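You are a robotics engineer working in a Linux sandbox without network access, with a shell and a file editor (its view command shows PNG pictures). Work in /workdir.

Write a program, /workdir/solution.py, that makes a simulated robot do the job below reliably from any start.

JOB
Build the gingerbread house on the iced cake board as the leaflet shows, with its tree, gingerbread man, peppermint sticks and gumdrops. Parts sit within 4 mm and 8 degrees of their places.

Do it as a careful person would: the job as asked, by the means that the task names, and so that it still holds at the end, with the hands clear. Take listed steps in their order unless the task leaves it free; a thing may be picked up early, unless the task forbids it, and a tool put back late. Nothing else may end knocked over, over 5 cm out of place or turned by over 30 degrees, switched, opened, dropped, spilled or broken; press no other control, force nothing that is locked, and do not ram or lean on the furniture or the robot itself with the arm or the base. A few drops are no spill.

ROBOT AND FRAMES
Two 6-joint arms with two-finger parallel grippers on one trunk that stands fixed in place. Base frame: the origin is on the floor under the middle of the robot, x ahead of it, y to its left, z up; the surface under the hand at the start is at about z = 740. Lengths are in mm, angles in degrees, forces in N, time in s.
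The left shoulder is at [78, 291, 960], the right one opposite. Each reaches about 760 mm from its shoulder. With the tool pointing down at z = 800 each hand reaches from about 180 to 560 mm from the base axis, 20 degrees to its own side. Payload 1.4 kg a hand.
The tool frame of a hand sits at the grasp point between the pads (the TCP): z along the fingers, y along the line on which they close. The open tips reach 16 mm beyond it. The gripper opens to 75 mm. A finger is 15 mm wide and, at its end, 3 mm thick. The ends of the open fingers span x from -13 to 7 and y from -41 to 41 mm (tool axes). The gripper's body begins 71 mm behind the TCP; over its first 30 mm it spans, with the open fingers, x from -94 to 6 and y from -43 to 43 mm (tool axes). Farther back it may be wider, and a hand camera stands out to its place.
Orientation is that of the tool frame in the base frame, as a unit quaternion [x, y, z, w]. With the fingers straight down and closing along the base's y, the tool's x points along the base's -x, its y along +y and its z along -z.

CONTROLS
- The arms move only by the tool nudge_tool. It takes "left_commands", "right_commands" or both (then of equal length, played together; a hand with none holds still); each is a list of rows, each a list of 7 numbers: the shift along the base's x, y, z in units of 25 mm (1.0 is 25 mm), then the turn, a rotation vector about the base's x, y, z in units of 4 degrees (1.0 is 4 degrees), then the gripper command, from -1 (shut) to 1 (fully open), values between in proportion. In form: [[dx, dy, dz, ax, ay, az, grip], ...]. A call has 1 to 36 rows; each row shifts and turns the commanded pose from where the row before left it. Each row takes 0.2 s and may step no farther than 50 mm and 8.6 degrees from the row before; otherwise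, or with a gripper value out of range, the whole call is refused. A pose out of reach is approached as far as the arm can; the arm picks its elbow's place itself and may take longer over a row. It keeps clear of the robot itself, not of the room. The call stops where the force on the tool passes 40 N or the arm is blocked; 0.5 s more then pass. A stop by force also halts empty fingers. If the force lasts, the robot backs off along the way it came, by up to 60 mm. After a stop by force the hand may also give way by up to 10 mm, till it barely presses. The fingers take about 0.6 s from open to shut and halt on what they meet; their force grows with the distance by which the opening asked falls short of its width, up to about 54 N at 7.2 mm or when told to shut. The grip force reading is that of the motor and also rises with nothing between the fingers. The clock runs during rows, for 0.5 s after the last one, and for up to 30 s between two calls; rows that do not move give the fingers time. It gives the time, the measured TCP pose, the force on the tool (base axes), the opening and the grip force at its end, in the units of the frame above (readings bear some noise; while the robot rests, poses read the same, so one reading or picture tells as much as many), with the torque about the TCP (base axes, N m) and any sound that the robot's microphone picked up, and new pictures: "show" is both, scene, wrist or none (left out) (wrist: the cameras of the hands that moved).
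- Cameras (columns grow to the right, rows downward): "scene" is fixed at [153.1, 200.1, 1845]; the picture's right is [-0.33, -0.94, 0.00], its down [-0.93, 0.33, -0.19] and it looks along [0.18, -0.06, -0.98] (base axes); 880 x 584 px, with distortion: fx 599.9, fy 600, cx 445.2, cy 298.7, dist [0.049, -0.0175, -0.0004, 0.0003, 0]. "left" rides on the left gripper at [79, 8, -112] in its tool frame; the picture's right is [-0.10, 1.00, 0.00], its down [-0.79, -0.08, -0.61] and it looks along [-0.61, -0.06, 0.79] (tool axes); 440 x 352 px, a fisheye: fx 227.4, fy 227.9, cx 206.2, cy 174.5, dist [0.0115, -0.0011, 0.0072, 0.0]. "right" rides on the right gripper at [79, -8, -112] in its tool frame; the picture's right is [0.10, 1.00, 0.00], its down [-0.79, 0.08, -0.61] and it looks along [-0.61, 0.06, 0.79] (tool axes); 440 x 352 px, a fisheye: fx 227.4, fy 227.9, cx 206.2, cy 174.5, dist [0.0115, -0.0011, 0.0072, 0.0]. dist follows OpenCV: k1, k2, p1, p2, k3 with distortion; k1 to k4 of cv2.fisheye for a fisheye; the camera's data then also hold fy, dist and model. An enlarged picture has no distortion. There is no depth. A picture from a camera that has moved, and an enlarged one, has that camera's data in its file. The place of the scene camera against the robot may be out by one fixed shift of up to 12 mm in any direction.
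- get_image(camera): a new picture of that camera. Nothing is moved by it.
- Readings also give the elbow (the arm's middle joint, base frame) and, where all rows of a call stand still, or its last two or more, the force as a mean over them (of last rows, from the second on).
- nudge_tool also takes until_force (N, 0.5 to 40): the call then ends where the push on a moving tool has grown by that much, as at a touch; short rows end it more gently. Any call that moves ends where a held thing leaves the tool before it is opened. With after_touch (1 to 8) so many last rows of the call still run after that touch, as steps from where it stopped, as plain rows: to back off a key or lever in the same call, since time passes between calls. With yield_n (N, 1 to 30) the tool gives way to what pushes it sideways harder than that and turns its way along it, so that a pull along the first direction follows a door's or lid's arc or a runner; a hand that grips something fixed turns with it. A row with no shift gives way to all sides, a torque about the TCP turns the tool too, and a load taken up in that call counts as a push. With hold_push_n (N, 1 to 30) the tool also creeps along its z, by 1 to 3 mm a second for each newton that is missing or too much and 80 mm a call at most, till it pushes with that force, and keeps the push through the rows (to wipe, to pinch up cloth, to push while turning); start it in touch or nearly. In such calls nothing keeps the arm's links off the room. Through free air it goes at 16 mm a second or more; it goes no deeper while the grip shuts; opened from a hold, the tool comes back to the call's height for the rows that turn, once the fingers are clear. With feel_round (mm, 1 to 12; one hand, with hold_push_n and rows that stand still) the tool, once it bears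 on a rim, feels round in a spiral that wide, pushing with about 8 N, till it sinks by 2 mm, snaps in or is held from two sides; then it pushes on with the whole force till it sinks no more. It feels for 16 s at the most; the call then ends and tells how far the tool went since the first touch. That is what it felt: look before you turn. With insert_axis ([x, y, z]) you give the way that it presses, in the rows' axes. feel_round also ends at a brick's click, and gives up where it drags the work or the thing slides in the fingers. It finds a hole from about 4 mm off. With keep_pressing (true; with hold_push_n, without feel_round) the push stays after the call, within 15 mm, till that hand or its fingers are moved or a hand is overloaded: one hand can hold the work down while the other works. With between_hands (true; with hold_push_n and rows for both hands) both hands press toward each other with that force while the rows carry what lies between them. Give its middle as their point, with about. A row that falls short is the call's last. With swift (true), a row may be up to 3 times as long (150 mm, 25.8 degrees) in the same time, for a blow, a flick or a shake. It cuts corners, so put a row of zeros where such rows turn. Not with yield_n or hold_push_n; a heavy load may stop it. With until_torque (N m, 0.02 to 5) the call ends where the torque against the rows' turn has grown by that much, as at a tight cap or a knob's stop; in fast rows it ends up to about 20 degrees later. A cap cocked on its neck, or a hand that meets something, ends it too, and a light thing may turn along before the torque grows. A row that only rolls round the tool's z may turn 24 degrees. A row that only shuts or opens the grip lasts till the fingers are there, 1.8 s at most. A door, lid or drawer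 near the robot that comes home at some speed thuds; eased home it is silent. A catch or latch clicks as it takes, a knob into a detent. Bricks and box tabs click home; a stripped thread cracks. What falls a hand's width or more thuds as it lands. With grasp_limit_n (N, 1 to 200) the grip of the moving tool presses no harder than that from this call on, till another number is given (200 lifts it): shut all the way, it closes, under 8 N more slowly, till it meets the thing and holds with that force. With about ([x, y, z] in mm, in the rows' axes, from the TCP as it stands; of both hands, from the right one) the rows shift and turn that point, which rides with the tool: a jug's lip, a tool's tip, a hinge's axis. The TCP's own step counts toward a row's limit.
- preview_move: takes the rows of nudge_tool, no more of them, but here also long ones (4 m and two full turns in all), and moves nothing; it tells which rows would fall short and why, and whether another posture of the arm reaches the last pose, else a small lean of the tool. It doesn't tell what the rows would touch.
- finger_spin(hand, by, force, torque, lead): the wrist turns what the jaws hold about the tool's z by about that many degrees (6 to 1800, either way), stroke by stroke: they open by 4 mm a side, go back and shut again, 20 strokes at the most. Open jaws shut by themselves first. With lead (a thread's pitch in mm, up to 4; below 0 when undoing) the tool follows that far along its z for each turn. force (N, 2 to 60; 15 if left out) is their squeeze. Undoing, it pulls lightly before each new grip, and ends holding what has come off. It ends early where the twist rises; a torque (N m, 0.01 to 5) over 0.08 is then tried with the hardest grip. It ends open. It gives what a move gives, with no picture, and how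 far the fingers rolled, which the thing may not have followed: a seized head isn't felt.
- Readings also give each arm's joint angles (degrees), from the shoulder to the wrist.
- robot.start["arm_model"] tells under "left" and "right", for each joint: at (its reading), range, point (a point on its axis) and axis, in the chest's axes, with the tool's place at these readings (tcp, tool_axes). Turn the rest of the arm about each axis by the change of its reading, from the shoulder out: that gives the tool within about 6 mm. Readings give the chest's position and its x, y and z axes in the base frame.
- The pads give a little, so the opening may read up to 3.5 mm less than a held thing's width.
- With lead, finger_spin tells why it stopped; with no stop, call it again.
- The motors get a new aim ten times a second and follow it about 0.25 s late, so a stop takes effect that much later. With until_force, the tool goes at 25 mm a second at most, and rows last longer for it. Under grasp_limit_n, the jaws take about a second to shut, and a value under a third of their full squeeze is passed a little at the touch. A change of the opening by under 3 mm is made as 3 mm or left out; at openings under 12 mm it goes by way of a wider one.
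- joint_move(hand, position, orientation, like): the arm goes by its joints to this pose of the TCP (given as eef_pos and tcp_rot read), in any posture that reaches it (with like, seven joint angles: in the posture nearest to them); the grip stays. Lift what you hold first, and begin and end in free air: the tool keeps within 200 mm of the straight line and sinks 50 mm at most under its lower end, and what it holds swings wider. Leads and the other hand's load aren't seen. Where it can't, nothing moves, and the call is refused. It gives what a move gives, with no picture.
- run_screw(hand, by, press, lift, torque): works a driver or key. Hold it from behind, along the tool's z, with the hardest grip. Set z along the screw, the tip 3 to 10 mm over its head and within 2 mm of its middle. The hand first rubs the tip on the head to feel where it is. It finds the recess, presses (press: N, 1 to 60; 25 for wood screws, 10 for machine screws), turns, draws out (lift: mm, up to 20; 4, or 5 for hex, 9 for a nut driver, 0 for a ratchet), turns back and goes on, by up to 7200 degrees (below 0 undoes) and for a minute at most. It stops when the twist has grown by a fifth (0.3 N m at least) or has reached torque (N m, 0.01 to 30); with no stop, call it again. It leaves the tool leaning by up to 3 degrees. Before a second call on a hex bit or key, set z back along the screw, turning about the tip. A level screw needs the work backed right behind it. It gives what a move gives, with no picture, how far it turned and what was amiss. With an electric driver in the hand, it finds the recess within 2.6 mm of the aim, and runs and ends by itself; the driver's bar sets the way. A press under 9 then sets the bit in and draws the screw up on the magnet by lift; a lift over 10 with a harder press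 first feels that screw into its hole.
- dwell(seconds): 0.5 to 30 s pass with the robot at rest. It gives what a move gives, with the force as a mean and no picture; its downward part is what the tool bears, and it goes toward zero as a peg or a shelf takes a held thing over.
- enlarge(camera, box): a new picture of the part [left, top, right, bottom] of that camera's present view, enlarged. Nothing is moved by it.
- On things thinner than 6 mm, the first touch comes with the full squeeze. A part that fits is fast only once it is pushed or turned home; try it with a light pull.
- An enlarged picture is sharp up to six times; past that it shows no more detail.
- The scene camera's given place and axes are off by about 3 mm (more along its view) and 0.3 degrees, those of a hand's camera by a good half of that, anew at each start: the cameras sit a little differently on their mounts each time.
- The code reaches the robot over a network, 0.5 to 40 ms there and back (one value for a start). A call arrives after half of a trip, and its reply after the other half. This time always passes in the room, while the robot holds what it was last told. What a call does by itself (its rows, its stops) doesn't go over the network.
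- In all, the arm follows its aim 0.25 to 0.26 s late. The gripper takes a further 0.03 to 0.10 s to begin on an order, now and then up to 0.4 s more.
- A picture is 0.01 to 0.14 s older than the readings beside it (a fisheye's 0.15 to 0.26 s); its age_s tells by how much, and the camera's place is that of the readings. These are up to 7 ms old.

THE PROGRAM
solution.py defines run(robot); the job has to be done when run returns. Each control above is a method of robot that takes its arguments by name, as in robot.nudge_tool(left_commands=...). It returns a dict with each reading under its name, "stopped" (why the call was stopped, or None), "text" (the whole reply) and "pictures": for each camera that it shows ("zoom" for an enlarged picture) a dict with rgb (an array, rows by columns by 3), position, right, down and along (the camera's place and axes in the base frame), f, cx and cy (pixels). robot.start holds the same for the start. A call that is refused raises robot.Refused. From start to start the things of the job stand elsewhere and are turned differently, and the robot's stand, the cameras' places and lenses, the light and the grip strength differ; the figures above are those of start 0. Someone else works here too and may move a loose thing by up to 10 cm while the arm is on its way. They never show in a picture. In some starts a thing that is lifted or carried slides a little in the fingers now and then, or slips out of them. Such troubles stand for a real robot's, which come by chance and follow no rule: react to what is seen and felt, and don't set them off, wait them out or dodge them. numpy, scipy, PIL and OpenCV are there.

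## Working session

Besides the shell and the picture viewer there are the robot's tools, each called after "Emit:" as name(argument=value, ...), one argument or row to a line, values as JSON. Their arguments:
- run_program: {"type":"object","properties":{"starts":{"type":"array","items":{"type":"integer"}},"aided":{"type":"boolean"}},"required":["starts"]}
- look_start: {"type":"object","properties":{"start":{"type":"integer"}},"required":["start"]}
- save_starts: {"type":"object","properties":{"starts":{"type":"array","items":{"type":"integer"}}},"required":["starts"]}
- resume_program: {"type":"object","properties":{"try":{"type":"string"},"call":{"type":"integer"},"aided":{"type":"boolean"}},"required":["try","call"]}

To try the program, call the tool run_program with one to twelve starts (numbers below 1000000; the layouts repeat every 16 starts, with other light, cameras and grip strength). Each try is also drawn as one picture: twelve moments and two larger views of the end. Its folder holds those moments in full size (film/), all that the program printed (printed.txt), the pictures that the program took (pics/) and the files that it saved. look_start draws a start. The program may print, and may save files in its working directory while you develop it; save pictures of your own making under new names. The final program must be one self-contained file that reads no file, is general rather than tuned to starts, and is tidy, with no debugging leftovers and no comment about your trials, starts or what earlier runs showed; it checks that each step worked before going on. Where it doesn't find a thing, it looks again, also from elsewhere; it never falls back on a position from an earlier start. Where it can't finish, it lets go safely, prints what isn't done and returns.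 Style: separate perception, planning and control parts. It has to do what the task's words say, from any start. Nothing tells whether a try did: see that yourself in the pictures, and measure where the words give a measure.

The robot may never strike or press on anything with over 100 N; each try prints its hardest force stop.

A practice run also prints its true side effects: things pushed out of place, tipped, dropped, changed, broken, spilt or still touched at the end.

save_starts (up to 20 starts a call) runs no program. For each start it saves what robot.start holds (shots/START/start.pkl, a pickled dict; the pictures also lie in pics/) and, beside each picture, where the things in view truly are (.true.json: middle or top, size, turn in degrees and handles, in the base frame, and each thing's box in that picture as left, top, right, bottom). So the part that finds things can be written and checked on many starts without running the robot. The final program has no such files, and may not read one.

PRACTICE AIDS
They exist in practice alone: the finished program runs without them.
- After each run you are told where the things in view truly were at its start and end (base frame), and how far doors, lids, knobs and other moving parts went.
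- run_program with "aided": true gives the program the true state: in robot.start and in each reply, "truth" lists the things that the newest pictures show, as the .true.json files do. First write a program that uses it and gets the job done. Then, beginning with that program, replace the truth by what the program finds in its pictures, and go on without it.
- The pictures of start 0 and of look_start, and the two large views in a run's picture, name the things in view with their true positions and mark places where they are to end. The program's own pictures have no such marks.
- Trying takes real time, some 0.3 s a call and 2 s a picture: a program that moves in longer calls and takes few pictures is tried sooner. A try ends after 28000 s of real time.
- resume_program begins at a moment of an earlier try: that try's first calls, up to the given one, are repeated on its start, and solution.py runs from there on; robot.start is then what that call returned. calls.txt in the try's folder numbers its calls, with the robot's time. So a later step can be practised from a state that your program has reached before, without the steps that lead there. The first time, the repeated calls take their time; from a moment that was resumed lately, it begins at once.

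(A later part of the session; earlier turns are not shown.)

```bash
cd /workdir/dev; cat src/a_geometry.py src/b_kit.py src/c_hand.py
```

```text
from contextlib import contextmanager
from copy import copy
from functools import lru_cache
from itertools import product

import cv2
import numpy as np
from scipy.optimize import least_squares
from scipy.spatial import ConvexHull, cKDTree
from scipy.spatial.transform import Rotation

# ======================================================================================
# Geometry: poses (4 x 4, mm) and meshes
# ======================================================================================

X, Y, Z = np.eye(3)


def unit(v):
    v = np.asarray(v, float)
    return v / np.maximum(np.linalg.norm(v, axis=-1, keepdims=True), 1e-12)


def rot_exp(w):
    return cv2.Rodrigues(np.asarray(w, float))[0]


def rot_log(R):
    return Rotation.from_matrix(R[:3, :3]).as_rotvec()


def pose(R=np.eye(3), p=(0, 0, 0)):
    T = np.eye(4)
    T[:3, :3], T[:3, 3] = R, p
    return T


def shift(x=0.0, y=0.0, z=0.0):
    return pose(p=(x, y, z))


def turn(axis, degrees):
    return pose(rot_exp(axis * np.radians(degrees)))


def inverse(T):
    return pose(T[:3, :3].T, -T[:3, :3].T @ T[:3, 3])


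def apply(T, points):
    return np.asarray(points, float) @ T[:3, :3].T + T[:3, 3]


def twist_pose(v):
    return pose(rot_exp(v[3:]), v[:3])


def pose_twist(T):
    return np.r_[T[:3, 3], rot_log(T)]


def blend(A, B, share):
    return A @ twist_pose(share * pose_twist(inverse(A) @ B))


def gap_between(A, B):
    """Distance (mm) and angle (degrees) between two poses."""
    return np.linalg.norm(A[:3, 3] - B[:3, 3]), np.degrees(np.linalg.norm(rot_log(inverse(A) @ B)))


def yaw_of(T):
    return np.degrees(np.arctan2(T[1, 0], T[0, 0]))


def triangulate(outline):
    """Ear clipping of a counter-clockwise outline; gives triples of indices."""
    def left_of(a, b, c):
        return (b[0] - a[0]) * (c[1] - a[1]) - (b[1] - a[1]) * (c[0] - a[0])

    rest, triples = list(range(len(outline))), []
    while len(rest) > 3:
        for k in range(len(rest)):
            ear = rest[k - 2], rest[k - 1], rest[k]
            a, b, c = (outline[i] for i in ear)
            inside = (min(left_of(a, b, outline[i]), left_of(b, c, outline[i]), left_of(c, a, outline[i])) > -1e-9
                      for i in rest if i not in ear)
            if left_of(a, b, c) > 1e-9 and not any(inside):
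                break
        triples.append(ear)
        rest.remove(ear[1])
    return triples + [tuple(rest)]


class Mesh:
    """Closed surfaces as outward triangles with a material each, and their convex edges."""

    def __init__(self, triangles, material, edges=None):
        self.triangles = np.asarray(triangles, float)
        self.material = np.broadcast_to(material, len(self.triangles))
        a, b, c = self.triangles.transpose(1, 0, 2)
        self.normals = unit(np.cross(b - a, c - a))
        self.ends, self.sides, self.edge_material = edges or self._convex_edges()

    def _convex_edges(self):
        normals = self.normals
        keys = [[tuple(p) for p in triangle] for triangle in np.round(self.triangles, 3) + 0.0]
        owner = {(k[j - 1], k[j]): i for i, k in enumerate(keys) for j in range(3)}
        found = [((a, b), (normals[i], normals[owner[b, a]]), self.material[i]) for (a, b), i in owner.items()
                 if a < b and (b, a) in owner and np.cross(normals[i], normals[owner[b, a]]) @ unit(np.subtract(b, a)) > 0.01]
        return tuple(np.array(column) for column in zip(*found))

    def moved(self, T):
        return Mesh(apply(T, self.triangles), self.material,
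                    (apply(T, self.ends), self.sides @ T[:3, :3].T, self.edge_material))

    def __add__(self, other):
        def both(name):
            return np.concatenate([getattr(self, name), getattr(other, name)])
        return Mesh(both("triangles"), both("material"), (both("ends"), both("sides"), both("edge_material")))


@lru_cache(maxsize=None)
def surface(mesh, spacing):
    """Points about so far apart on a mesh's faces, with the normal and the material at each."""
    points, faces = [], []
    for i, (a, b, c) in enumerate(mesh.triangles):
        n = int(max(np.linalg.norm(e) for e in (b - a, c - b, a - c)) / (0.7 * spacing)) + 1
        u, v = np.nonzero(np.add.outer(np.arange(n + 1), np.arange(n + 1)) <= n)
        points.append(a + np.outer(u, b - a) / n + np.outer(v, c - a) / n)
        faces.append(np.full(len(u), i))
    points, faces = np.concatenate(points), np.concatenate(faces)
    _, kept = np.unique(np.c_[np.round(points / spacing), np.round(mesh.normals[faces])], axis=0, return_index=True)
    return points[kept], mesh.normals[faces[kept]], mesh.material[faces[kept]]


def joined(meshes):
    return sum(meshes[1:], meshes[0])


def prism(outline, low, high, material):
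    """An outline in x and y, drawn out along z."""
    outline = np.asarray(outline, float)
    if cv2.contourArea(outline.astype(np.float32), oriented=True) < 0:
        outline = outline[::-1]
    under, over = (np.c_[outline, np.full(len(outline), z)] for z in (low, high))
    triangles = []
    for a, b, c in triangulate(outline):
        triangles += [over[[a, b, c]], under[[c, b, a]]]
    for i in range(len(outline)):
        triangles += [[under[i - 1], under[i], over[i]], [under[i - 1], over[i], over[i - 1]]]
    return Mesh(triangles, material)


def plate(outline, thickness, material):
    """An outline in x and z, drawn out evenly along y."""
    return prism(outline, -thickness / 2, thickness / 2, material).moved(turn(X, 90))


def block(low, high, material):
    corners = [(low[0], low[1]), (high[0], low[1]), (high[0], high[1]), (low[0], high[1])]
    return prism(corners, low[2], high[2], material)


def loft(levels, material):
    """A solid through rectangles (z, x0, x1, y0, y1), from the lowest up."""
    rings = [np.array([(x0, y0, z), (x1, y0, z), (x1, y1, z), (x0, y1, z)], float) for z, x0, x1, y0, y1 in levels]
    quads = [rings[0][::-1], rings[-1]] + [np.array([a[i - 1], a[i], b[i], b[i - 1]])
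                                           for a, b in zip(rings, rings[1:]) for i in range(4)]
    return Mesh([quad[half] for quad in quads for half in ([0, 1, 2], [0, 2, 3])], material)


def lathe(profile, material, sides=16):
    """A closed counter-clockwise profile of (radius, z), turned about z."""
    angles = np.arange(sides) * 2 * np.pi / sides
    rings = [np.c_[r * np.cos(angles), r * np.sin(angles), np.full(sides, z)] for r, z in profile]
    triangles = np.array([t for k in range(len(rings)) for i in range(sides) for t in (
        [rings[k - 1][i - 1], rings[k - 1][i], rings[k][i]], [rings[k - 1][i - 1], rings[k][i], rings[k][i - 1]])])
    area = np.linalg.norm(np.cross(triangles[:, 1] - triangles[:, 0], triangles[:, 2] - triangles[:, 0]), axis=1)
    return Mesh(triangles[area > 1e-6], material)


def mirrored(half):
    """A whole outline from its half with x >= 0."""
    return list(half) + [(-x, z) for x, z in half[::-1] if x > 1e-6]


def arc(x, z, radius, first, last, count):
    return [(x + radius * np.cos(a), z + radius * np.sin(a)) for a in np.radians(np.linspace(first, last, count))]
from a_geometry import *

# ======================================================================================
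# The kit: colours, shapes, and the places that the leaflet gives the parts
# ======================================================================================

TABLE, ICING, BLUE, BROWN, TEAL, RED, GREEN, YELLOW, ORANGE, WOOD, CANDY, SNOW, HAND, PIPING, UNSURE = range(15)
# Colours as ln(red / green) and ln(green / blue), less those of the table; only the hand and piping count by brightness.
CHROMA = np.array([(0, 0, 0), (-0.03, -0.08, 0), (-0.24, -0.27, 0), (0.40, 0.29, 0), (-0.38, -0.22, 0),
                   (0.93, -0.06, 0), (-0.66, 0.5, 0), (0.13, 0.88, 0), (0.66, 0.76, 0), (0.12, 0.12, 0),
                   (0.25, -0.13, 0), (-0.03, -0.08, 0), (-0.07, -0.16, -1.1), (0.1, 0, 0.7), (0, 0, 0)])
TRACKED = ~np.isin(np.arange(len(CHROMA)), (TABLE, UNSURE))
DARK_LEVEL = 5.0
LEAST_STEP, LEAST_COARSE_STEP = 0.15, 0.07
EDGE_NOISE, FINEST_DETAIL, BLUR = 2.0, 0.3, 1.2
FISHEYE_RADIUS = 235

TABLE_Z = 740.0
BOARD_THICKNESS = 10.0
COOKIE = 6.0

# Places on the board, from the middle of its top; the house's front faces -y.
HOUSE = np.array([-28.65, 22.35])
WALL_SPACING, GABLE_SPACING = 86.7, 96.4
DOOR_PLACE, MAN_PLACE, TREE_PLACE = (-49.85, -49.15), (-101.15, -74.35), (90.15, 42.55)
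SOCKETS = (-56.85, -89.45), (1.55, -89.45)
RINGS = {RED: (47.95, -74.35), GREEN: (81.15, -74.35), YELLOW: (114.35, -74.35)}
BEAD_HEIGHT = 8.5
GABLE_PEAK, GABLE_EAVES = np.array([0.0, 107.0]), np.array([57.0, 62.8])
RACK_SLOTS, RACK_FLOOR = (-78, -26, 26, 78), 8.0


def bead(x, y, length, yaw):
    section = mirrored([(3.5, 0), (3.5, 3.5), (2.05, 6.75), (0, BEAD_HEIGHT)])
    return plate(section, length, BLUE).moved(shift(x, y) @ turn(Z, yaw + 90))


def board_pieces():
    """The icing on the board, piece by piece, and last the board itself."""
    pair, beads = (-7, 7), []
    for x in HOUSE[0] + np.array([-0.5, 0.5]) * WALL_SPACING:
        beads += [(x + s, HOUSE[1], 80, 90) for s in pair] + [(x, HOUSE[1] + s, 9.9, 0) for s in (-66.5, 66.5)]
    x, y = DOOR_PLACE
    beads += [(x + s, y, 25.8, 90) for s in pair] + [(x, y - 19.1, 9.9, 0)]
    x, y = MAN_PLACE
    beads += [(x, y + s, 28, 0) for s in pair] + [(x + s, y, 9.9, 90) for s in (-21.1, 21.1)]
    x, y = TREE_PLACE
    beads += [(x + a, y + s, 17, 0) for a in (-16.7, 16.7) for s in pair] + [(x + s, y, 9.9, 90) for s in (-31.2, 31.2)]
    socket = lathe([(12, 0), (10.1, 12.2), (7.4, 12.2), (5.5, 10), (5.5, 0)], BLUE)
    pieces = [bead(*b) for b in beads] + [socket.moved(shift(*place)) for place in SOCKETS]
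    pieces += [lathe([(15.6, 0), (15, 3.5), (12.6, 3.5), (11.6, 0)], colour, 20).moved(shift(*place))
               for colour, place in RINGS.items()]
    corners = [p for (sx, sy), a in zip(((1, 1), (-1, 1), (-1, -1), (1, -1)), (0, 90, 180, 270))
               for p in arc(121 * sx, 91 * sy, 14, a, a + 90, 4)]
    return pieces + [prism(corners, -BOARD_THICKNESS, 0, ICING)]


def gable_half():
    down = unit(GABLE_EAVES - GABLE_PEAK)
    up = np.array([-down[1], down[0]])
    tab = [GABLE_PEAK + s * down + h * up for s, h in ((50.1, 0), (50.1, 6), (48.3, 10), (36.8, 10), (35, 6), (35, 0))]
    slot = [(37.8, 0), (39, 4), (39, 33.5), (47.6, 33.5), (47.6, 4), (48.8, 0)]
    return slot + [(57, 0), *map(tuple, [GABLE_EAVES, *tab, GABLE_PEAK])]


def dome(colour):
    return lathe([(0, 0), (10, 0), (9.3, 9.9), (7.5, 15.1), (4.8, 17.4), (0, 19)], colour)


def piping(line):
    """A thin white line on a face that looks along z."""
    ends = np.stack([line[:-1], line[1:]], axis=1)
    return Mesh(np.zeros((0, 3, 3)), PIPING, (ends, np.tile(Z, (len(ends), 2, 1)), np.full(len(ends), PIPING)))


def roof(P=dict(x1=13.5, x2=27.5, y1=34.4, y2=52.6, a=6.4, b=9.1, h=0.7, sx=9.2, sy=4.3, sc=48.2, w=41, l=66, r0=10, r1=9.3, r2=7.5, z1=9.9, z2=15.1, z3=17.4, z4=19)):
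    slots = [(x, P['sc'] * end + y) for end in (1, -1) for x, y in ((0, P['sy']), (P['sx'], P['sy']), (P['sx'], -P['sy']), (0, -P['sy']))]
    angles = np.radians(np.linspace(-78, 78, 7))
    scallops = [piping(np.c_[x + P['a'] * np.cos(angles), side * y + P['b'] * np.sin(angles), np.full(7, COOKIE + P['h'])])
                for x, y, side in product((P['x1'], P['x2']), (P['y1'], P['y2']), (1, -1))]
    half = joined([prism([(0, -P['l']), (P['w'], -P['l']), (P['w'], P['l']), (0, P['l']), *slots], 0, COOKIE, BROWN), *scallops,
                   block((-39, 61.5, COOKIE), (39, P['l'] + 0.1, COOKIE + 2.5), UNSURE)])
    knob = lathe([(0, 0), (P['r0'], 0), (P['r1'], P['z1']), (P['r2'], P['z2']), (4.8, P['z3']), (0, P['z4'])], ORANGE)
    return half + half.moved(turn(Z, 180)) + knob.moved(shift(z=COOKIE))


def rack(half_width):
    rails = [block((3.6 - half_width, y + s - 3.5, RACK_FLOOR), (half_width - 3.6, y + s + 3.5, 17), TEAL)
             for y in RACK_SLOTS for s in (-7.4, 7.4)]
    return joined([block((-half_width, -95.9, 0), (half_width, 95.9, RACK_FLOOR), TEAL), *rails])


def make_shapes():
    """Every shape stands on its own z = 0; flat cookies lie in their x and z."""
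    tree = [(26.6, 0), (26.6, 10.5), (30.7, 10.5), (16.6, 36.7), (23.6, 36.7), (12.6, 60.7), (17.6, 60.7), (9.3, 82)]
    halves = {
        "wall": [(62, 0), (62, 62), (53.5, 62), (52.4, 59.5), (52.4, 30.5), (44, 30.5), (44, 59.5), (42.9, 62)],
        "window gable": gable_half(),
        "doorway gable": arc(0, 35.8, 15.7, 75, 0, 6) + [(15.7, 0)] + gable_half(),
        "door": [(14.9, 0)] + arc(0, 35.1, 14.9, 0, 90, 5),
        "man": [(0, 16), (1.2, 0), (17.3, 0), (10, 24.4), (10, 27.8)] + arc(17.3, 33.2, 5.4, -90, 90, 5)
        + arc(0, 49.5, 10.1, -50, 90, 6),
        "lower tree half": tree + [(5.5, 82), (4.2, 79.1), (4.2, 40.7)],
        "upper tree half": [(4.2, 42.4), (4.2, 2.9), (5.5, 0)] + tree}
    shapes = {name: plate(mirrored(half), COOKIE, BROWN) for name, half in halves.items()}
    shapes["roof"] = roof()
    shapes["chimney"] = plate(mirrored([(0, 11.8), (15.7, 0), (15.7, 43)]), 26.4, BROWN) \
        + block((-18, -15, 43), (18, 15, 47), SNOW)
    shapes["stick"] = lathe([(0, 0), (5, 0), (5, 62), (0, 62)], CANDY, 12)
    shapes["stick holder"] = block((-40, -20, 0), (40, 20, 16), WOOD)
    shapes.update({"red gumdrop": dome(RED), "green gumdrop": dome(GREEN), "yellow gumdrop": dome(YELLOW),
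                   "wide rack": rack(69.8), "narrow rack": rack(35.7), "board": joined(board_pieces())})
    return shapes


SHAPES = make_shapes()
COOKIES = ("wall", "window gable", "doorway gable", "door", "man", "lower tree half", "upper tree half")
ROUND = ("stick", "red gumdrop", "green gumdrop", "yellow gumdrop")


class Step:
    """One part to set: its equivalent poses on the board, and how far over them it may first meet something."""

    def __init__(self, name, place, entry, bases=()):
        self.name, self.entry, self.bases = name, entry, bases
        self.places = [place @ turn(Z, yaw) for yaw in range(0, 360, 20 if name in ROUND else 180)]


def leaflet():
    """The steps in their order; those of one group may be done in any order."""
    house, slope = shift(*HOUSE), np.degrees(np.arctan2(*((GABLE_EAVES - GABLE_PEAK) * (1, -1))[::-1]))
    ridge = house @ shift(z=GABLE_PEAK[1])
    return [[Step("wall", house @ shift(x=s * WALL_SPACING / 2) @ turn(Z, 90), BEAD_HEIGHT) for s in (-1, 1)],
            [Step("door", shift(*DOOR_PLACE) @ turn(Z, 90), BEAD_HEIGHT)],
            [Step("window gable", house @ shift(y=GABLE_SPACING / 2), 62)],
            [Step("doorway gable", house @ shift(y=-GABLE_SPACING / 2), 62)],
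            [Step("roof", ridge @ turn(Z, yaw) @ turn(Y, slope) @ shift(x=42.55), 10, ("window gable", "doorway gable"))
             for yaw in (0, 180)],
            [Step("lower tree half", shift(*TREE_PLACE), BEAD_HEIGHT)],
            [Step("chimney", ridge @ shift(z=COOKIE / np.cos(np.radians(slope)) - 11.8), 9)],
            [Step("man", shift(*MAN_PLACE), BEAD_HEIGHT)],
            [Step("upper tree half", shift(*TREE_PLACE) @ turn(Z, 90), 82, ("lower tree half",))],
            *([Step(name + " gumdrop", shift(*RINGS[colour]), 3.5)]
              for name, colour in (("yellow", YELLOW), ("green", GREEN), ("red", RED))),
            [Step("stick", shift(*place), 12.2) for place in SOCKETS]]
from b_kit import *

# ======================================================================================
# The hand's shape, in the tool frame
# ======================================================================================

# A finger, level by level: z, its least x, its thickness. Its front is flat.
FINGER_LEVELS = [(-62, -92, 24.4), (-53, -92, 23.9), (-35, -39, 16.7), (-23, -31, 11.4), (-11, -23.4, 6.9),
                 (1, -15.5, 4.9), (11.3, -6.3, 3.0), (13.3, -4.3, 2.5)]
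FINGER_FRONT, FINGER_REACH, WIDEST = 6.2, 16.0, 75.0
FINGERS = {side: loft([(z, x, FINGER_FRONT, min(0, side * t), max(0, side * t)) for z, x, t in FINGER_LEVELS], HAND)
           for side in (1, -1)}
PALM = block((-97, -43, -96), (6, 43, -62), UNSURE) + block((-73, -29, -200), (-15, 29, -96), UNSURE)


def ball_row(first, last, radius):
    count = int(np.linalg.norm(np.subtract(last, first)) / (1.1 * radius)) + 2
    return np.c_[np.linspace(first, last, count), np.full(count, radius)]


# Balls (x, y, z, radius) that fill the hand; those of a finger are counted from its pad.
FINGER_BALLS = np.vstack([ball_row((back + r, r, z), (7 - r, r, z), r) for z, back, r in (
    (14, -6, 2), (11, -8.5, 2), (7.5, -11.5, 2.2), (4, -14.5, 2.5), (0, -17.5, 2.8), (-5, -21, 3.2), (-11, -25, 3.8),
    (-18, -30, 5), (-27, -37, 7), (-39, -58, 9.5), (-54, -96, 13))])
PALM_BALLS = np.vstack([*(ball_row((-80, y, -79), (-11, y, -79), 19) for y in (-26, 0, 26)),
                        ball_row((-46, 0, -115), (-44, 0, -175), 34), (-84, 0, -97, 19),
                        ball_row((-15, 0, -125), (66, 0, -125), 13), (83, 0, -122, 24)])


def hand_balls(gap):
    pad = FINGER_BALLS + (0, gap / 2, 0, 0)
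    return np.vstack([pad, pad * (1, -1, 1, 1), PALM_BALLS])
```

```bash
cd /workdir/dev; cat src/d_vision.py src/e_search.py
```

```text
from c_hand import *

# ======================================================================================
# Perception: pictures, and fitting the outlines of known shapes to them
# ======================================================================================

# How far (pixels) edges are sought in the successive rounds of a fit.
NARROW, WIDE = (8, 5, 3), (24, 16, 10, 6, 3)
STEP_KERNEL = np.array([0.7, 1, 0.8, 0, -0.8, -1, -0.7]) / 2.5
LINE_KERNEL = np.array([-0.6, -0.7, -0.4, 0.2, 0.9, 1.2, 0.9, 0.2, -0.4, -0.7, -0.6]) / 2.5


class Body:
    """A frame whose pose is estimated, relative to its parent; it may carry a mesh."""

    def __init__(self, name, local, mesh=None, parent=None):
        self.name, self.local, self.mesh, self.parent = name, local, mesh, parent

    @property
    def world(self):
        return self.parent.world @ self.local if self.parent else self.local

    @property
    def position(self):
        return self.world[:3, 3]

    def chain(self):
        return [self] + (self.parent.chain() if self.parent else [])

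    def attach(self, parent):
        self.local = inverse(parent.world) @ self.world if parent else self.world
        self.parent = parent


class View:
    """One picture, as chroma, with its lens and the Body of the camera that took it."""

    def __init__(self, picture, camera):
        self.camera = camera
        self.rgb = np.asarray(picture["rgb"])
        self.size = np.array(self.rgb.shape[1::-1])
        self.f = np.array([picture["f"], picture.get("fy", picture["f"])])
        self.centre = np.array([picture["cx"], picture["cy"]])
        self.model, self.dist = picture.get("model"), picture.get("dist")
        logs = np.log(cv2.GaussianBlur(self.rgb.astype(np.float32), (0, 0), 0.8) + DARK_LEVEL)
        self.chroma = np.dstack([logs[..., 0] - logs[..., 1], logs[..., 1] - logs[..., 2], logs.mean(axis=2)])

    def fixed(self, frame=None):
        """The same picture with its camera fixed where it is now: in the world, or against a Body."""
        view = copy(self)
        view.camera = Body("camera", self.camera.world)
        view.camera.attach(frame)
        return view

    def pixels(self, points):
        """Where points in the camera's frame show; nan for those behind it."""
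        xy = points[..., :2] / np.where(points[..., 2:] > 1e-3, points[..., 2:], np.nan)
        r = np.maximum(np.linalg.norm(xy, axis=-1, keepdims=True), 1e-9)
        if self.model == "fisheye":
            angle = np.arctan(r)
            xy = xy / r * angle * np.polyval([*self.dist[::-1], 1], angle ** 2)
        return xy * self.f + self.centre

    def holds(self, pixels, border=2):
        inside = np.all((pixels > border) & (pixels < self.size - 1 - border), axis=-1)
        if self.model == "fisheye":
            inside &= np.linalg.norm(pixels - self.centre, axis=-1) < FISHEYE_RADIUS
        return inside

    def sample(self, pixels, image=None):
        grid = np.nan_to_num(pixels, nan=-9.0).astype(np.float32)
        return cv2.remap(self.chroma if image is None else image, grid, None, cv2.INTER_LINEAR,
                         borderMode=cv2.BORDER_REPLICATE)

    def ray(self, pixels):
        """The inverse of pixels, as unit rays."""
        xy = (pixels - self.centre) / self.f
        if self.model != "fisheye":
            return unit(np.concatenate([xy, np.ones_like(xy[..., :1])], axis=-1))
        angle = np.linalg.norm(xy, axis=-1, keepdims=True)
        angle /= np.polyval([*self.dist[::-1], 1], angle ** 2)
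        return np.concatenate([unit(xy) * np.sin(angle), np.cos(angle)], axis=-1)


class Sight:
    """Casts rays from a camera at a set of bodies."""

    def __init__(self, camera, bodies):
        to_camera = inverse(camera.world)
        t = np.concatenate([apply(to_camera @ b.world, b.mesh.triangles) for b in bodies])
        material = np.concatenate([b.mesh.material for b in bodies])
        owner = np.concatenate([np.full(len(b.mesh.material), i) for i, b in enumerate(bodies)])
        normal = np.cross(t[:, 1] - t[:, 0], t[:, 2] - t[:, 0])
        level = np.sum(normal * t[:, 0], axis=1)
        front = (level < -1e-6) & (t[:, :, 2].max(axis=1) > 0)
        t, self.normal, self.level = t[front], normal[front], level[front]
        self.material, self.owner = material[front], owner[front]
        self.walls = [np.cross(t[:, k], t[:, k - 1]).astype(np.float32) for k in range(3)]

    def cast(self, rays):
        """Distance, material and body index of what each unit ray meets first."""
        narrow = rays.astype(np.float32)
        hit = narrow @ self.walls[0].T >= 0
        for wall in self.walls[1:]:
            hit &= narrow @ wall.T >= 0
        ray, face = np.nonzero(hit)
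        depth = self.level[face] / np.sum(self.normal[face] * rays[ray], axis=1)
        order = np.argsort(-depth)
        distance, material, owner = np.full(len(rays), 1e5), np.full(len(rays), TABLE), np.full(len(rays), -1)
        ray, face = ray[order], face[order]
        distance[ray], material[ray], owner[ray] = depth[order], self.material[face], self.owner[face]
        return distance, material, owner


class Outline:
    """Points on the visible outline of one body in one view, and the edges found for them."""

    def __init__(self, view, body, sight, coarse):
        self.view, self.body, mesh = view, body, body.mesh
        T = inverse(view.camera.world) @ body.world
        eye = inverse(T)[:3, 3]
        self.f = min(view.f[0], np.linalg.norm(eye - mesh.ends[:, 0].mean(axis=0)) / FINEST_DETAIL)
        facing = np.sum(mesh.sides * unit(eye - mesh.ends[:, :1]), axis=2)
        edges = np.nonzero(np.where(mesh.edge_material == PIPING, facing[:, 0] > 0.25, facing[:, 0] * facing[:, 1] < 0))[0]
        a, b = apply(T, mesh.ends[edges, 0]), apply(T, mesh.ends[edges, 1])
        length = np.linalg.norm(unit(a) - unit(b), axis=1) * self.f / (7 if coarse else 5)
        marks = np.arange(0.5, length.sum())
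        k = np.searchsorted(np.cumsum(length), marks)
        part = ((np.cumsum(length)[k] - marks) / length[k])[:, None]
        points = a[k] * part + b[k] * (1 - part)
        inside = view.holds(view.pixels(points), 4)
        points, k = points[inside], k[inside]
        out = unit(np.cross(points, (b - a)[k]))
        out *= np.copysign(1, np.sum(out * (mesh.sides[edges[k]].sum(axis=1) @ T[:3, :3].T), axis=1))[:, None]
        rays, reach, pixel = unit(points), np.linalg.norm(points, axis=1), 1 / self.f
        free = sight.cast(unit(rays + 0.3 * pixel * out))[0] > reach - 1.5
        _, within, _ = sight.cast(unit(rays - 2 * pixel * out))
        _, beyond, _ = sight.cast(unit(rays + 3 * pixel * out))
        own = mesh.edge_material[edges[k]]
        step = CHROMA[own] - CHROMA[beyond]
        keep = free & np.where(own == PIPING, (within == BROWN) & (beyond == BROWN), within == own) & TRACKED[own] & (beyond != UNSURE)
        keep &= (np.linalg.norm(step, axis=1) > (LEAST_COARSE_STEP if coarse else LEAST_STEP)) & (coarse | (within != ICING))
        self.points, self.step = apply(inverse(T), points[keep]), step[keep]
        self.rays, self.out, self.is_line = rays[keep], out[keep], own[keep] == PIPING
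        self.planes, self.weight = self.out, np.zeros(len(self.out))

    def search(self, reach):
        """Looks across each point, up to reach pixels, for the expected step in colour or the thin line."""
        if not len(self.points):
            return
        pixel, width = 1 / self.f, len(LINE_KERNEL) // 2
        offsets = np.arange(-reach - width, reach + width + 1.0)
        rays = self.rays[:, None] + offsets[None, :, None] * pixel * self.out[:, None]
        along = np.cross(self.rays, self.out)[:, None] * pixel
        colour = sum(self.view.sample(self.view.pixels(rays + s * along)) for s in (-1.5, 0, 1.5)) / 3
        profile = np.einsum("ntc,nc->nt", colour, self.step / np.sum(self.step ** 2, axis=1, keepdims=True))
        drop = np.where(self.is_line[:, None], *(cv2.filter2D(profile, -1, k[None]) for k in (LINE_KERNEL, STEP_KERNEL)))
        drop, offsets = drop[:, width:-width], offsets[width:-width]
        peak = (drop[:, 1:-1] >= drop[:, :-2]) & (drop[:, 1:-1] > drop[:, 2:])
        merit = peak * np.minimum(drop[:, 1:-1], 0.6) * np.exp(-0.5 * (offsets[1:-1] / reach) ** 2)
        n, best = np.arange(len(drop)), merit.argmax(axis=1) + 1
        before, at, after = drop[n, best - 1], drop[n, best], drop[n, best + 1]
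        found = offsets[best] + np.clip((before - after) / (2 * (before - 2 * at + after) - 1e-9), -0.5, 0.5)
        # Blur carries the lighter side's colour into the darker side.
        lighter = colour[n, best + width + 3, 2] - colour[n, best + width - 3, 2]
        found += 0.59 * BLUR * self.view.f[0] ** -1 * self.f * lighter * ~self.is_line
        self.planes = self.out - (found * pixel)[:, None] * self.rays
        self.weight = np.clip((at - 0.15) / 0.25, 0, 1) * (merit[n, best - 1] > 0)

    def misses(self):
        """How far (pixels) each point lies outside the edge found for it."""
        points = apply(inverse(self.view.camera.world) @ self.body.world, self.points)
        return np.sum(self.planes * unit(points), axis=1) * self.f

    def slopes(self, frame):
        """Change of the misses with a small motion of the body in the given frame's axes."""
        camera = self.view.camera.world
        points = apply(self.body.world, self.points)
        scale = self.f / np.linalg.norm(points - camera[:3, 3], axis=1)
        normals = self.planes @ camera[:3, :3].T @ frame[:3, :3]
        return np.c_[normals, np.cross(apply(inverse(frame), points), normals)] * scale[:, None]


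class Fit:
    """Adjusts the poses of the free bodies till the outlines of the watched ones match the views.

    free maps a Body to the spread (mm and degrees, in its own axes) of its present pose.
    """

    def __init__(self, views, watched, others, free, reaches):
        self.free = list(free)
        self.start = [b.local.copy() for b in self.free]
        spread = np.concatenate([np.r_[s[:3], np.radians(s[3:])] for s in map(np.array, free.values())])
        self.prior = np.diag(1 / np.maximum(spread, 1e-6) ** 2)
        bodies = [b for b in dict.fromkeys([*watched, *others]) if b.mesh]
        for reach in reaches:
            sights = {camera: Sight(camera, bodies) for camera in {v.camera for v in views}}
            self.outlines = [Outline(v, b, sights[v.camera], reach > 6) for v in views for b in watched]
            self.outlines = [o for o in self.outlines if len(o.points)]
            for outline in self.outlines:
                outline.search(reach)
            for scale in np.maximum(np.array([0.6, 0.35, 0.2, 0.15]) * reach, 0.8):
                self._step(scale)

    def _step(self, scale):
        offset = np.concatenate([pose_twist(inverse(T) @ b.local) for T, b in zip(self.start, self.free)])
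        information, pull = self.prior.copy(), self.prior @ offset
        for outline in self.outlines:
            miss = outline.misses()
            weight = outline.weight / (1 + (miss / scale) ** 2) ** 2 / EDGE_NOISE ** 2
            slopes = np.zeros((len(miss), len(offset)))
            for i, body in enumerate(self.free):
                sign = (body in outline.body.chain()) - (body in outline.view.camera.chain())
                if sign:
                    slopes[:, 6 * i:6 * i + 6] = sign * outline.slopes(body.world)
            information += slopes.T @ (slopes * weight[:, None])
            pull += slopes.T @ (weight * miss)
        for body, change in zip(self.free, -np.linalg.solve(information, pull).reshape(-1, 6)):
            body.local = body.local @ twist_pose(change)

    def support(self, bodies, camera=None):
        """How many outline points of the bodies lie on an edge, and their share of all their points."""
        chosen = [o for o in self.outlines if o.body in bodies and camera in (None, o.view.camera)]
        good = sum(int(np.sum((o.weight > 0.3) & (np.abs(o.misses()) < 1.8))) for o in chosen)
        return good, good / max(sum(len(o.points) for o in chosen), 1)


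def best_fit(views, watched, others, free, schedules=(NARROW, WIDE)):
    """Fits with each schedule of reaches from the same start, and keeps the result that the views support best."""
    start, results = [b.local for b in free], []
    for reaches in schedules:
        for body, local in zip(free, start):
            body.local = local
        fit = Fit(views, watched, others, free, reaches)
        good, share = fit.support(watched)
        results.append((good * share, fit, [b.local for b in free]))
    _, fit, poses = max(results, key=lambda result: result[0])
    for body, local in zip(free, poses):
        body.local = local
    return fit
from d_vision import *

# ======================================================================================
# Perception: finding things on the table by their colours
# ======================================================================================

WORK_AREA = np.array([(140, -600), (730, 640)])
CELL, LAYER = 4.0, 8.0


class Snapshot:
    """A view, fixed in the world, with the colours of the pixels that nothing known covers."""

    def __init__(self, view, tint, known):
        self.view, self.tint, self.free = view.fixed(), tint, np.ones(view.size[::-1], np.float32)
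        self.cover(known)

    def cover(self, bodies, border=3):
        view = self.view
        coarse = np.stack(np.meshgrid(*(np.arange(2, n, 4.0) for n in view.size)), axis=-1)
        owner = Sight(view.camera, bodies).cast(view.ray(coarse.reshape(-1, 2)))[2]
        free = cv2.erode(np.float32(owner < 0).reshape(coarse.shape[:2]), np.ones((border, border)))
        self.free *= cv2.resize(free, tuple(map(int, view.size)), interpolation=cv2.INTER_NEAREST)

    def sample(self, points):
        """The colour at each point of the world, and whether it is in sight."""
        pixels = self.view.pixels(apply(inverse(self.view.camera.world), points))
        return self.view.sample(pixels) - self.tint, self.view.holds(pixels) * self.view.sample(pixels, self.free)


def table_tint(snapshots):
    """The commonest colour in the lighter half of what shows where the table is bound to be."""
    points = np.stack(np.meshgrid(np.arange(260, 500, 6.0), np.arange(-480, 560, 6.0), TABLE_Z), axis=-1)[:, :, 0]
    shown = [colour[seen > 0.5] for colour, seen in (s.sample(points) for s in snapshots) if seen.sum() > 100]
    colours = np.vstack([colour[colour[:, 2] > np.median(colour[:, 2]), :2] for colour in shown])
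    tint = np.median(colours, axis=0)
    for reach in (0.1, 0.06, 0.04):
        tint = np.median(colours[np.linalg.norm(colours - tint, axis=1) < reach], axis=0)
    return np.r_[tint, 0].astype(np.float32)


def table_outline(snapshots):
    """The half planes (a, b, c with ax + by + c < 0) round all that shows the table's colour."""
    points = np.stack(np.meshgrid(*(np.arange(a, b, 6.0) for a, b in WORK_AREA.T), TABLE_Z), axis=-1)[:, :, 0]
    votes = sum(seen * np.where(np.linalg.norm(colour[..., :2], axis=-1) < 0.08, 1, -0.7)
                for colour, seen in (s.sample(points) for s in snapshots))
    plain = cv2.morphologyEx(np.uint8(votes > 0.5), cv2.MORPH_OPEN, np.ones((7, 7)))
    return ConvexHull(points[plain > 0][:, :2]).equations


def likeness(colour, material):
    """From 0 to 1: how well colours suit a material."""
    own, colour = CHROMA[material, :2], colour[..., :2]
    along, across = colour @ own / (own @ own), colour @ (own[1], -own[0]) / (own @ own)
    width = 0.3 * np.clip(along, 0.5, 1.5)
    return np.clip(2 * along - 0.5, 0, 1) * np.clip(2.2 - 0.8 * along, 0, 1) * np.exp(-0.5 * (across / width) ** 2)


@lru_cache(maxsize=None)
def colour_marks(mesh):
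    """(material, points) for each colour that a shape shows from above, the chief one first; and points round it."""
    points, normals, materials = surface(mesh, 4.0)
    above = Sight(Body("above", shift(z=2000) @ turn(X, 180)), [Body("shape", np.eye(4), mesh)])
    rays = (points + 0.3 * normals) * (1, -1, -1) + (0, 0, 2000)
    shown = TRACKED[materials] & (normals[:, 2] > -0.3) & (above.cast(unit(rays))[0] > np.linalg.norm(rays, axis=1) - 45)
    low, high = points.min(axis=0) - 8, points.max(axis=0) + 8
    corners = np.array([(x, y, low[2] + 8) for x, y in (low[:2], (high[0], low[1]), high[:2], (low[0], high[1]))])
    around = np.linspace(corners, np.roll(corners, 1, axis=0), 10, endpoint=False).reshape(-1, 3)
    shares = np.bincount(materials[shown]) / shown.sum()
    order = np.random.default_rng(0).permutation(len(points))
    return [(m, points[order][(shown & (materials == m))[order]][:56])
            for m in np.argsort(-shares) if shares[m] > 0.04], around


class ColourField:
    """What a set of snapshots shows over an area of the table, layer by layer."""

    def __init__(self, snapshots, area, margin):
        self.snapshots, self.pad = snapshots, int(margin / CELL)
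        self.x, self.y = (np.arange(a - self.pad * CELL, b + self.pad * CELL, CELL) for a, b in np.transpose(area))
        self.layers, self.maps = {}, {}

    def _map(self, material, layer):
        """Summed likeness and the count of views, cell by cell, at one height."""
        if layer not in self.layers:
            points = np.stack(np.broadcast_arrays(self.x[:, None], self.y, TABLE_Z + layer * LAYER), axis=-1)
            self.layers[layer] = [snapshot.sample(points) for snapshot in self.snapshots]
        if (material, layer) not in self.maps:
            sums = sum(np.dstack([likeness(colour, material) * seen, seen]) for colour, seen in self.layers[layer])
            self.maps[material, layer] = cv2.GaussianBlur(np.float32(sums), (0, 0), 0.8)
        return self.maps[material, layer]

    def _share(self, material, points):
        """For a shape's origin at each cell: the mean likeness at its points."""
        rows, columns = len(self.x) - 2 * self.pad, len(self.y) - 2 * self.pad
        sums = np.zeros((rows, columns, 2), np.float32)
        for i, j, layer in np.round(points / (CELL, CELL, LAYER) + (self.pad, self.pad, 0)).astype(int):
            sums += self._map(material, layer)[i:i + rows, j:j + columns]
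        return sums[..., 0] / np.maximum(sums[..., 1], 0.6 * len(points))

    def candidates(self, mesh, height, yaws, count, allowed):
        """The best (score, pose) pairs for a shape that stands upright at that height."""
        marks, around = colour_marks(mesh)
        scores = []
        for yaw in yaws:
            T = shift(z=height - TABLE_Z) @ turn(Z, yaw)
            inside = np.prod([self._share(material, apply(T, points)) + 0.02 for material, points in marks], axis=0)
            scores.append(inside ** (1 / len(marks)) * (1 - self._share(marks[0][0], apply(T, around))))
        scores, found = np.array(scores) * allowed(self.x[self.pad:-self.pad, None], self.y[self.pad:-self.pad]), []
        for _ in range(count):
            k, i, j = np.unravel_index(scores.argmax(), scores.shape)
            found.append((float(scores[k, i, j]), shift(self.x[i + self.pad], self.y[j + self.pad], height) @ turn(Z, yaws[k])))
            alike = np.abs((np.array(yaws) - yaws[k] + 180) % 360 - 180) < 25
            scores[alike, max(i - 5, 0):i + 6, max(j - 5, 0):j + 6] = 0
        return found
```

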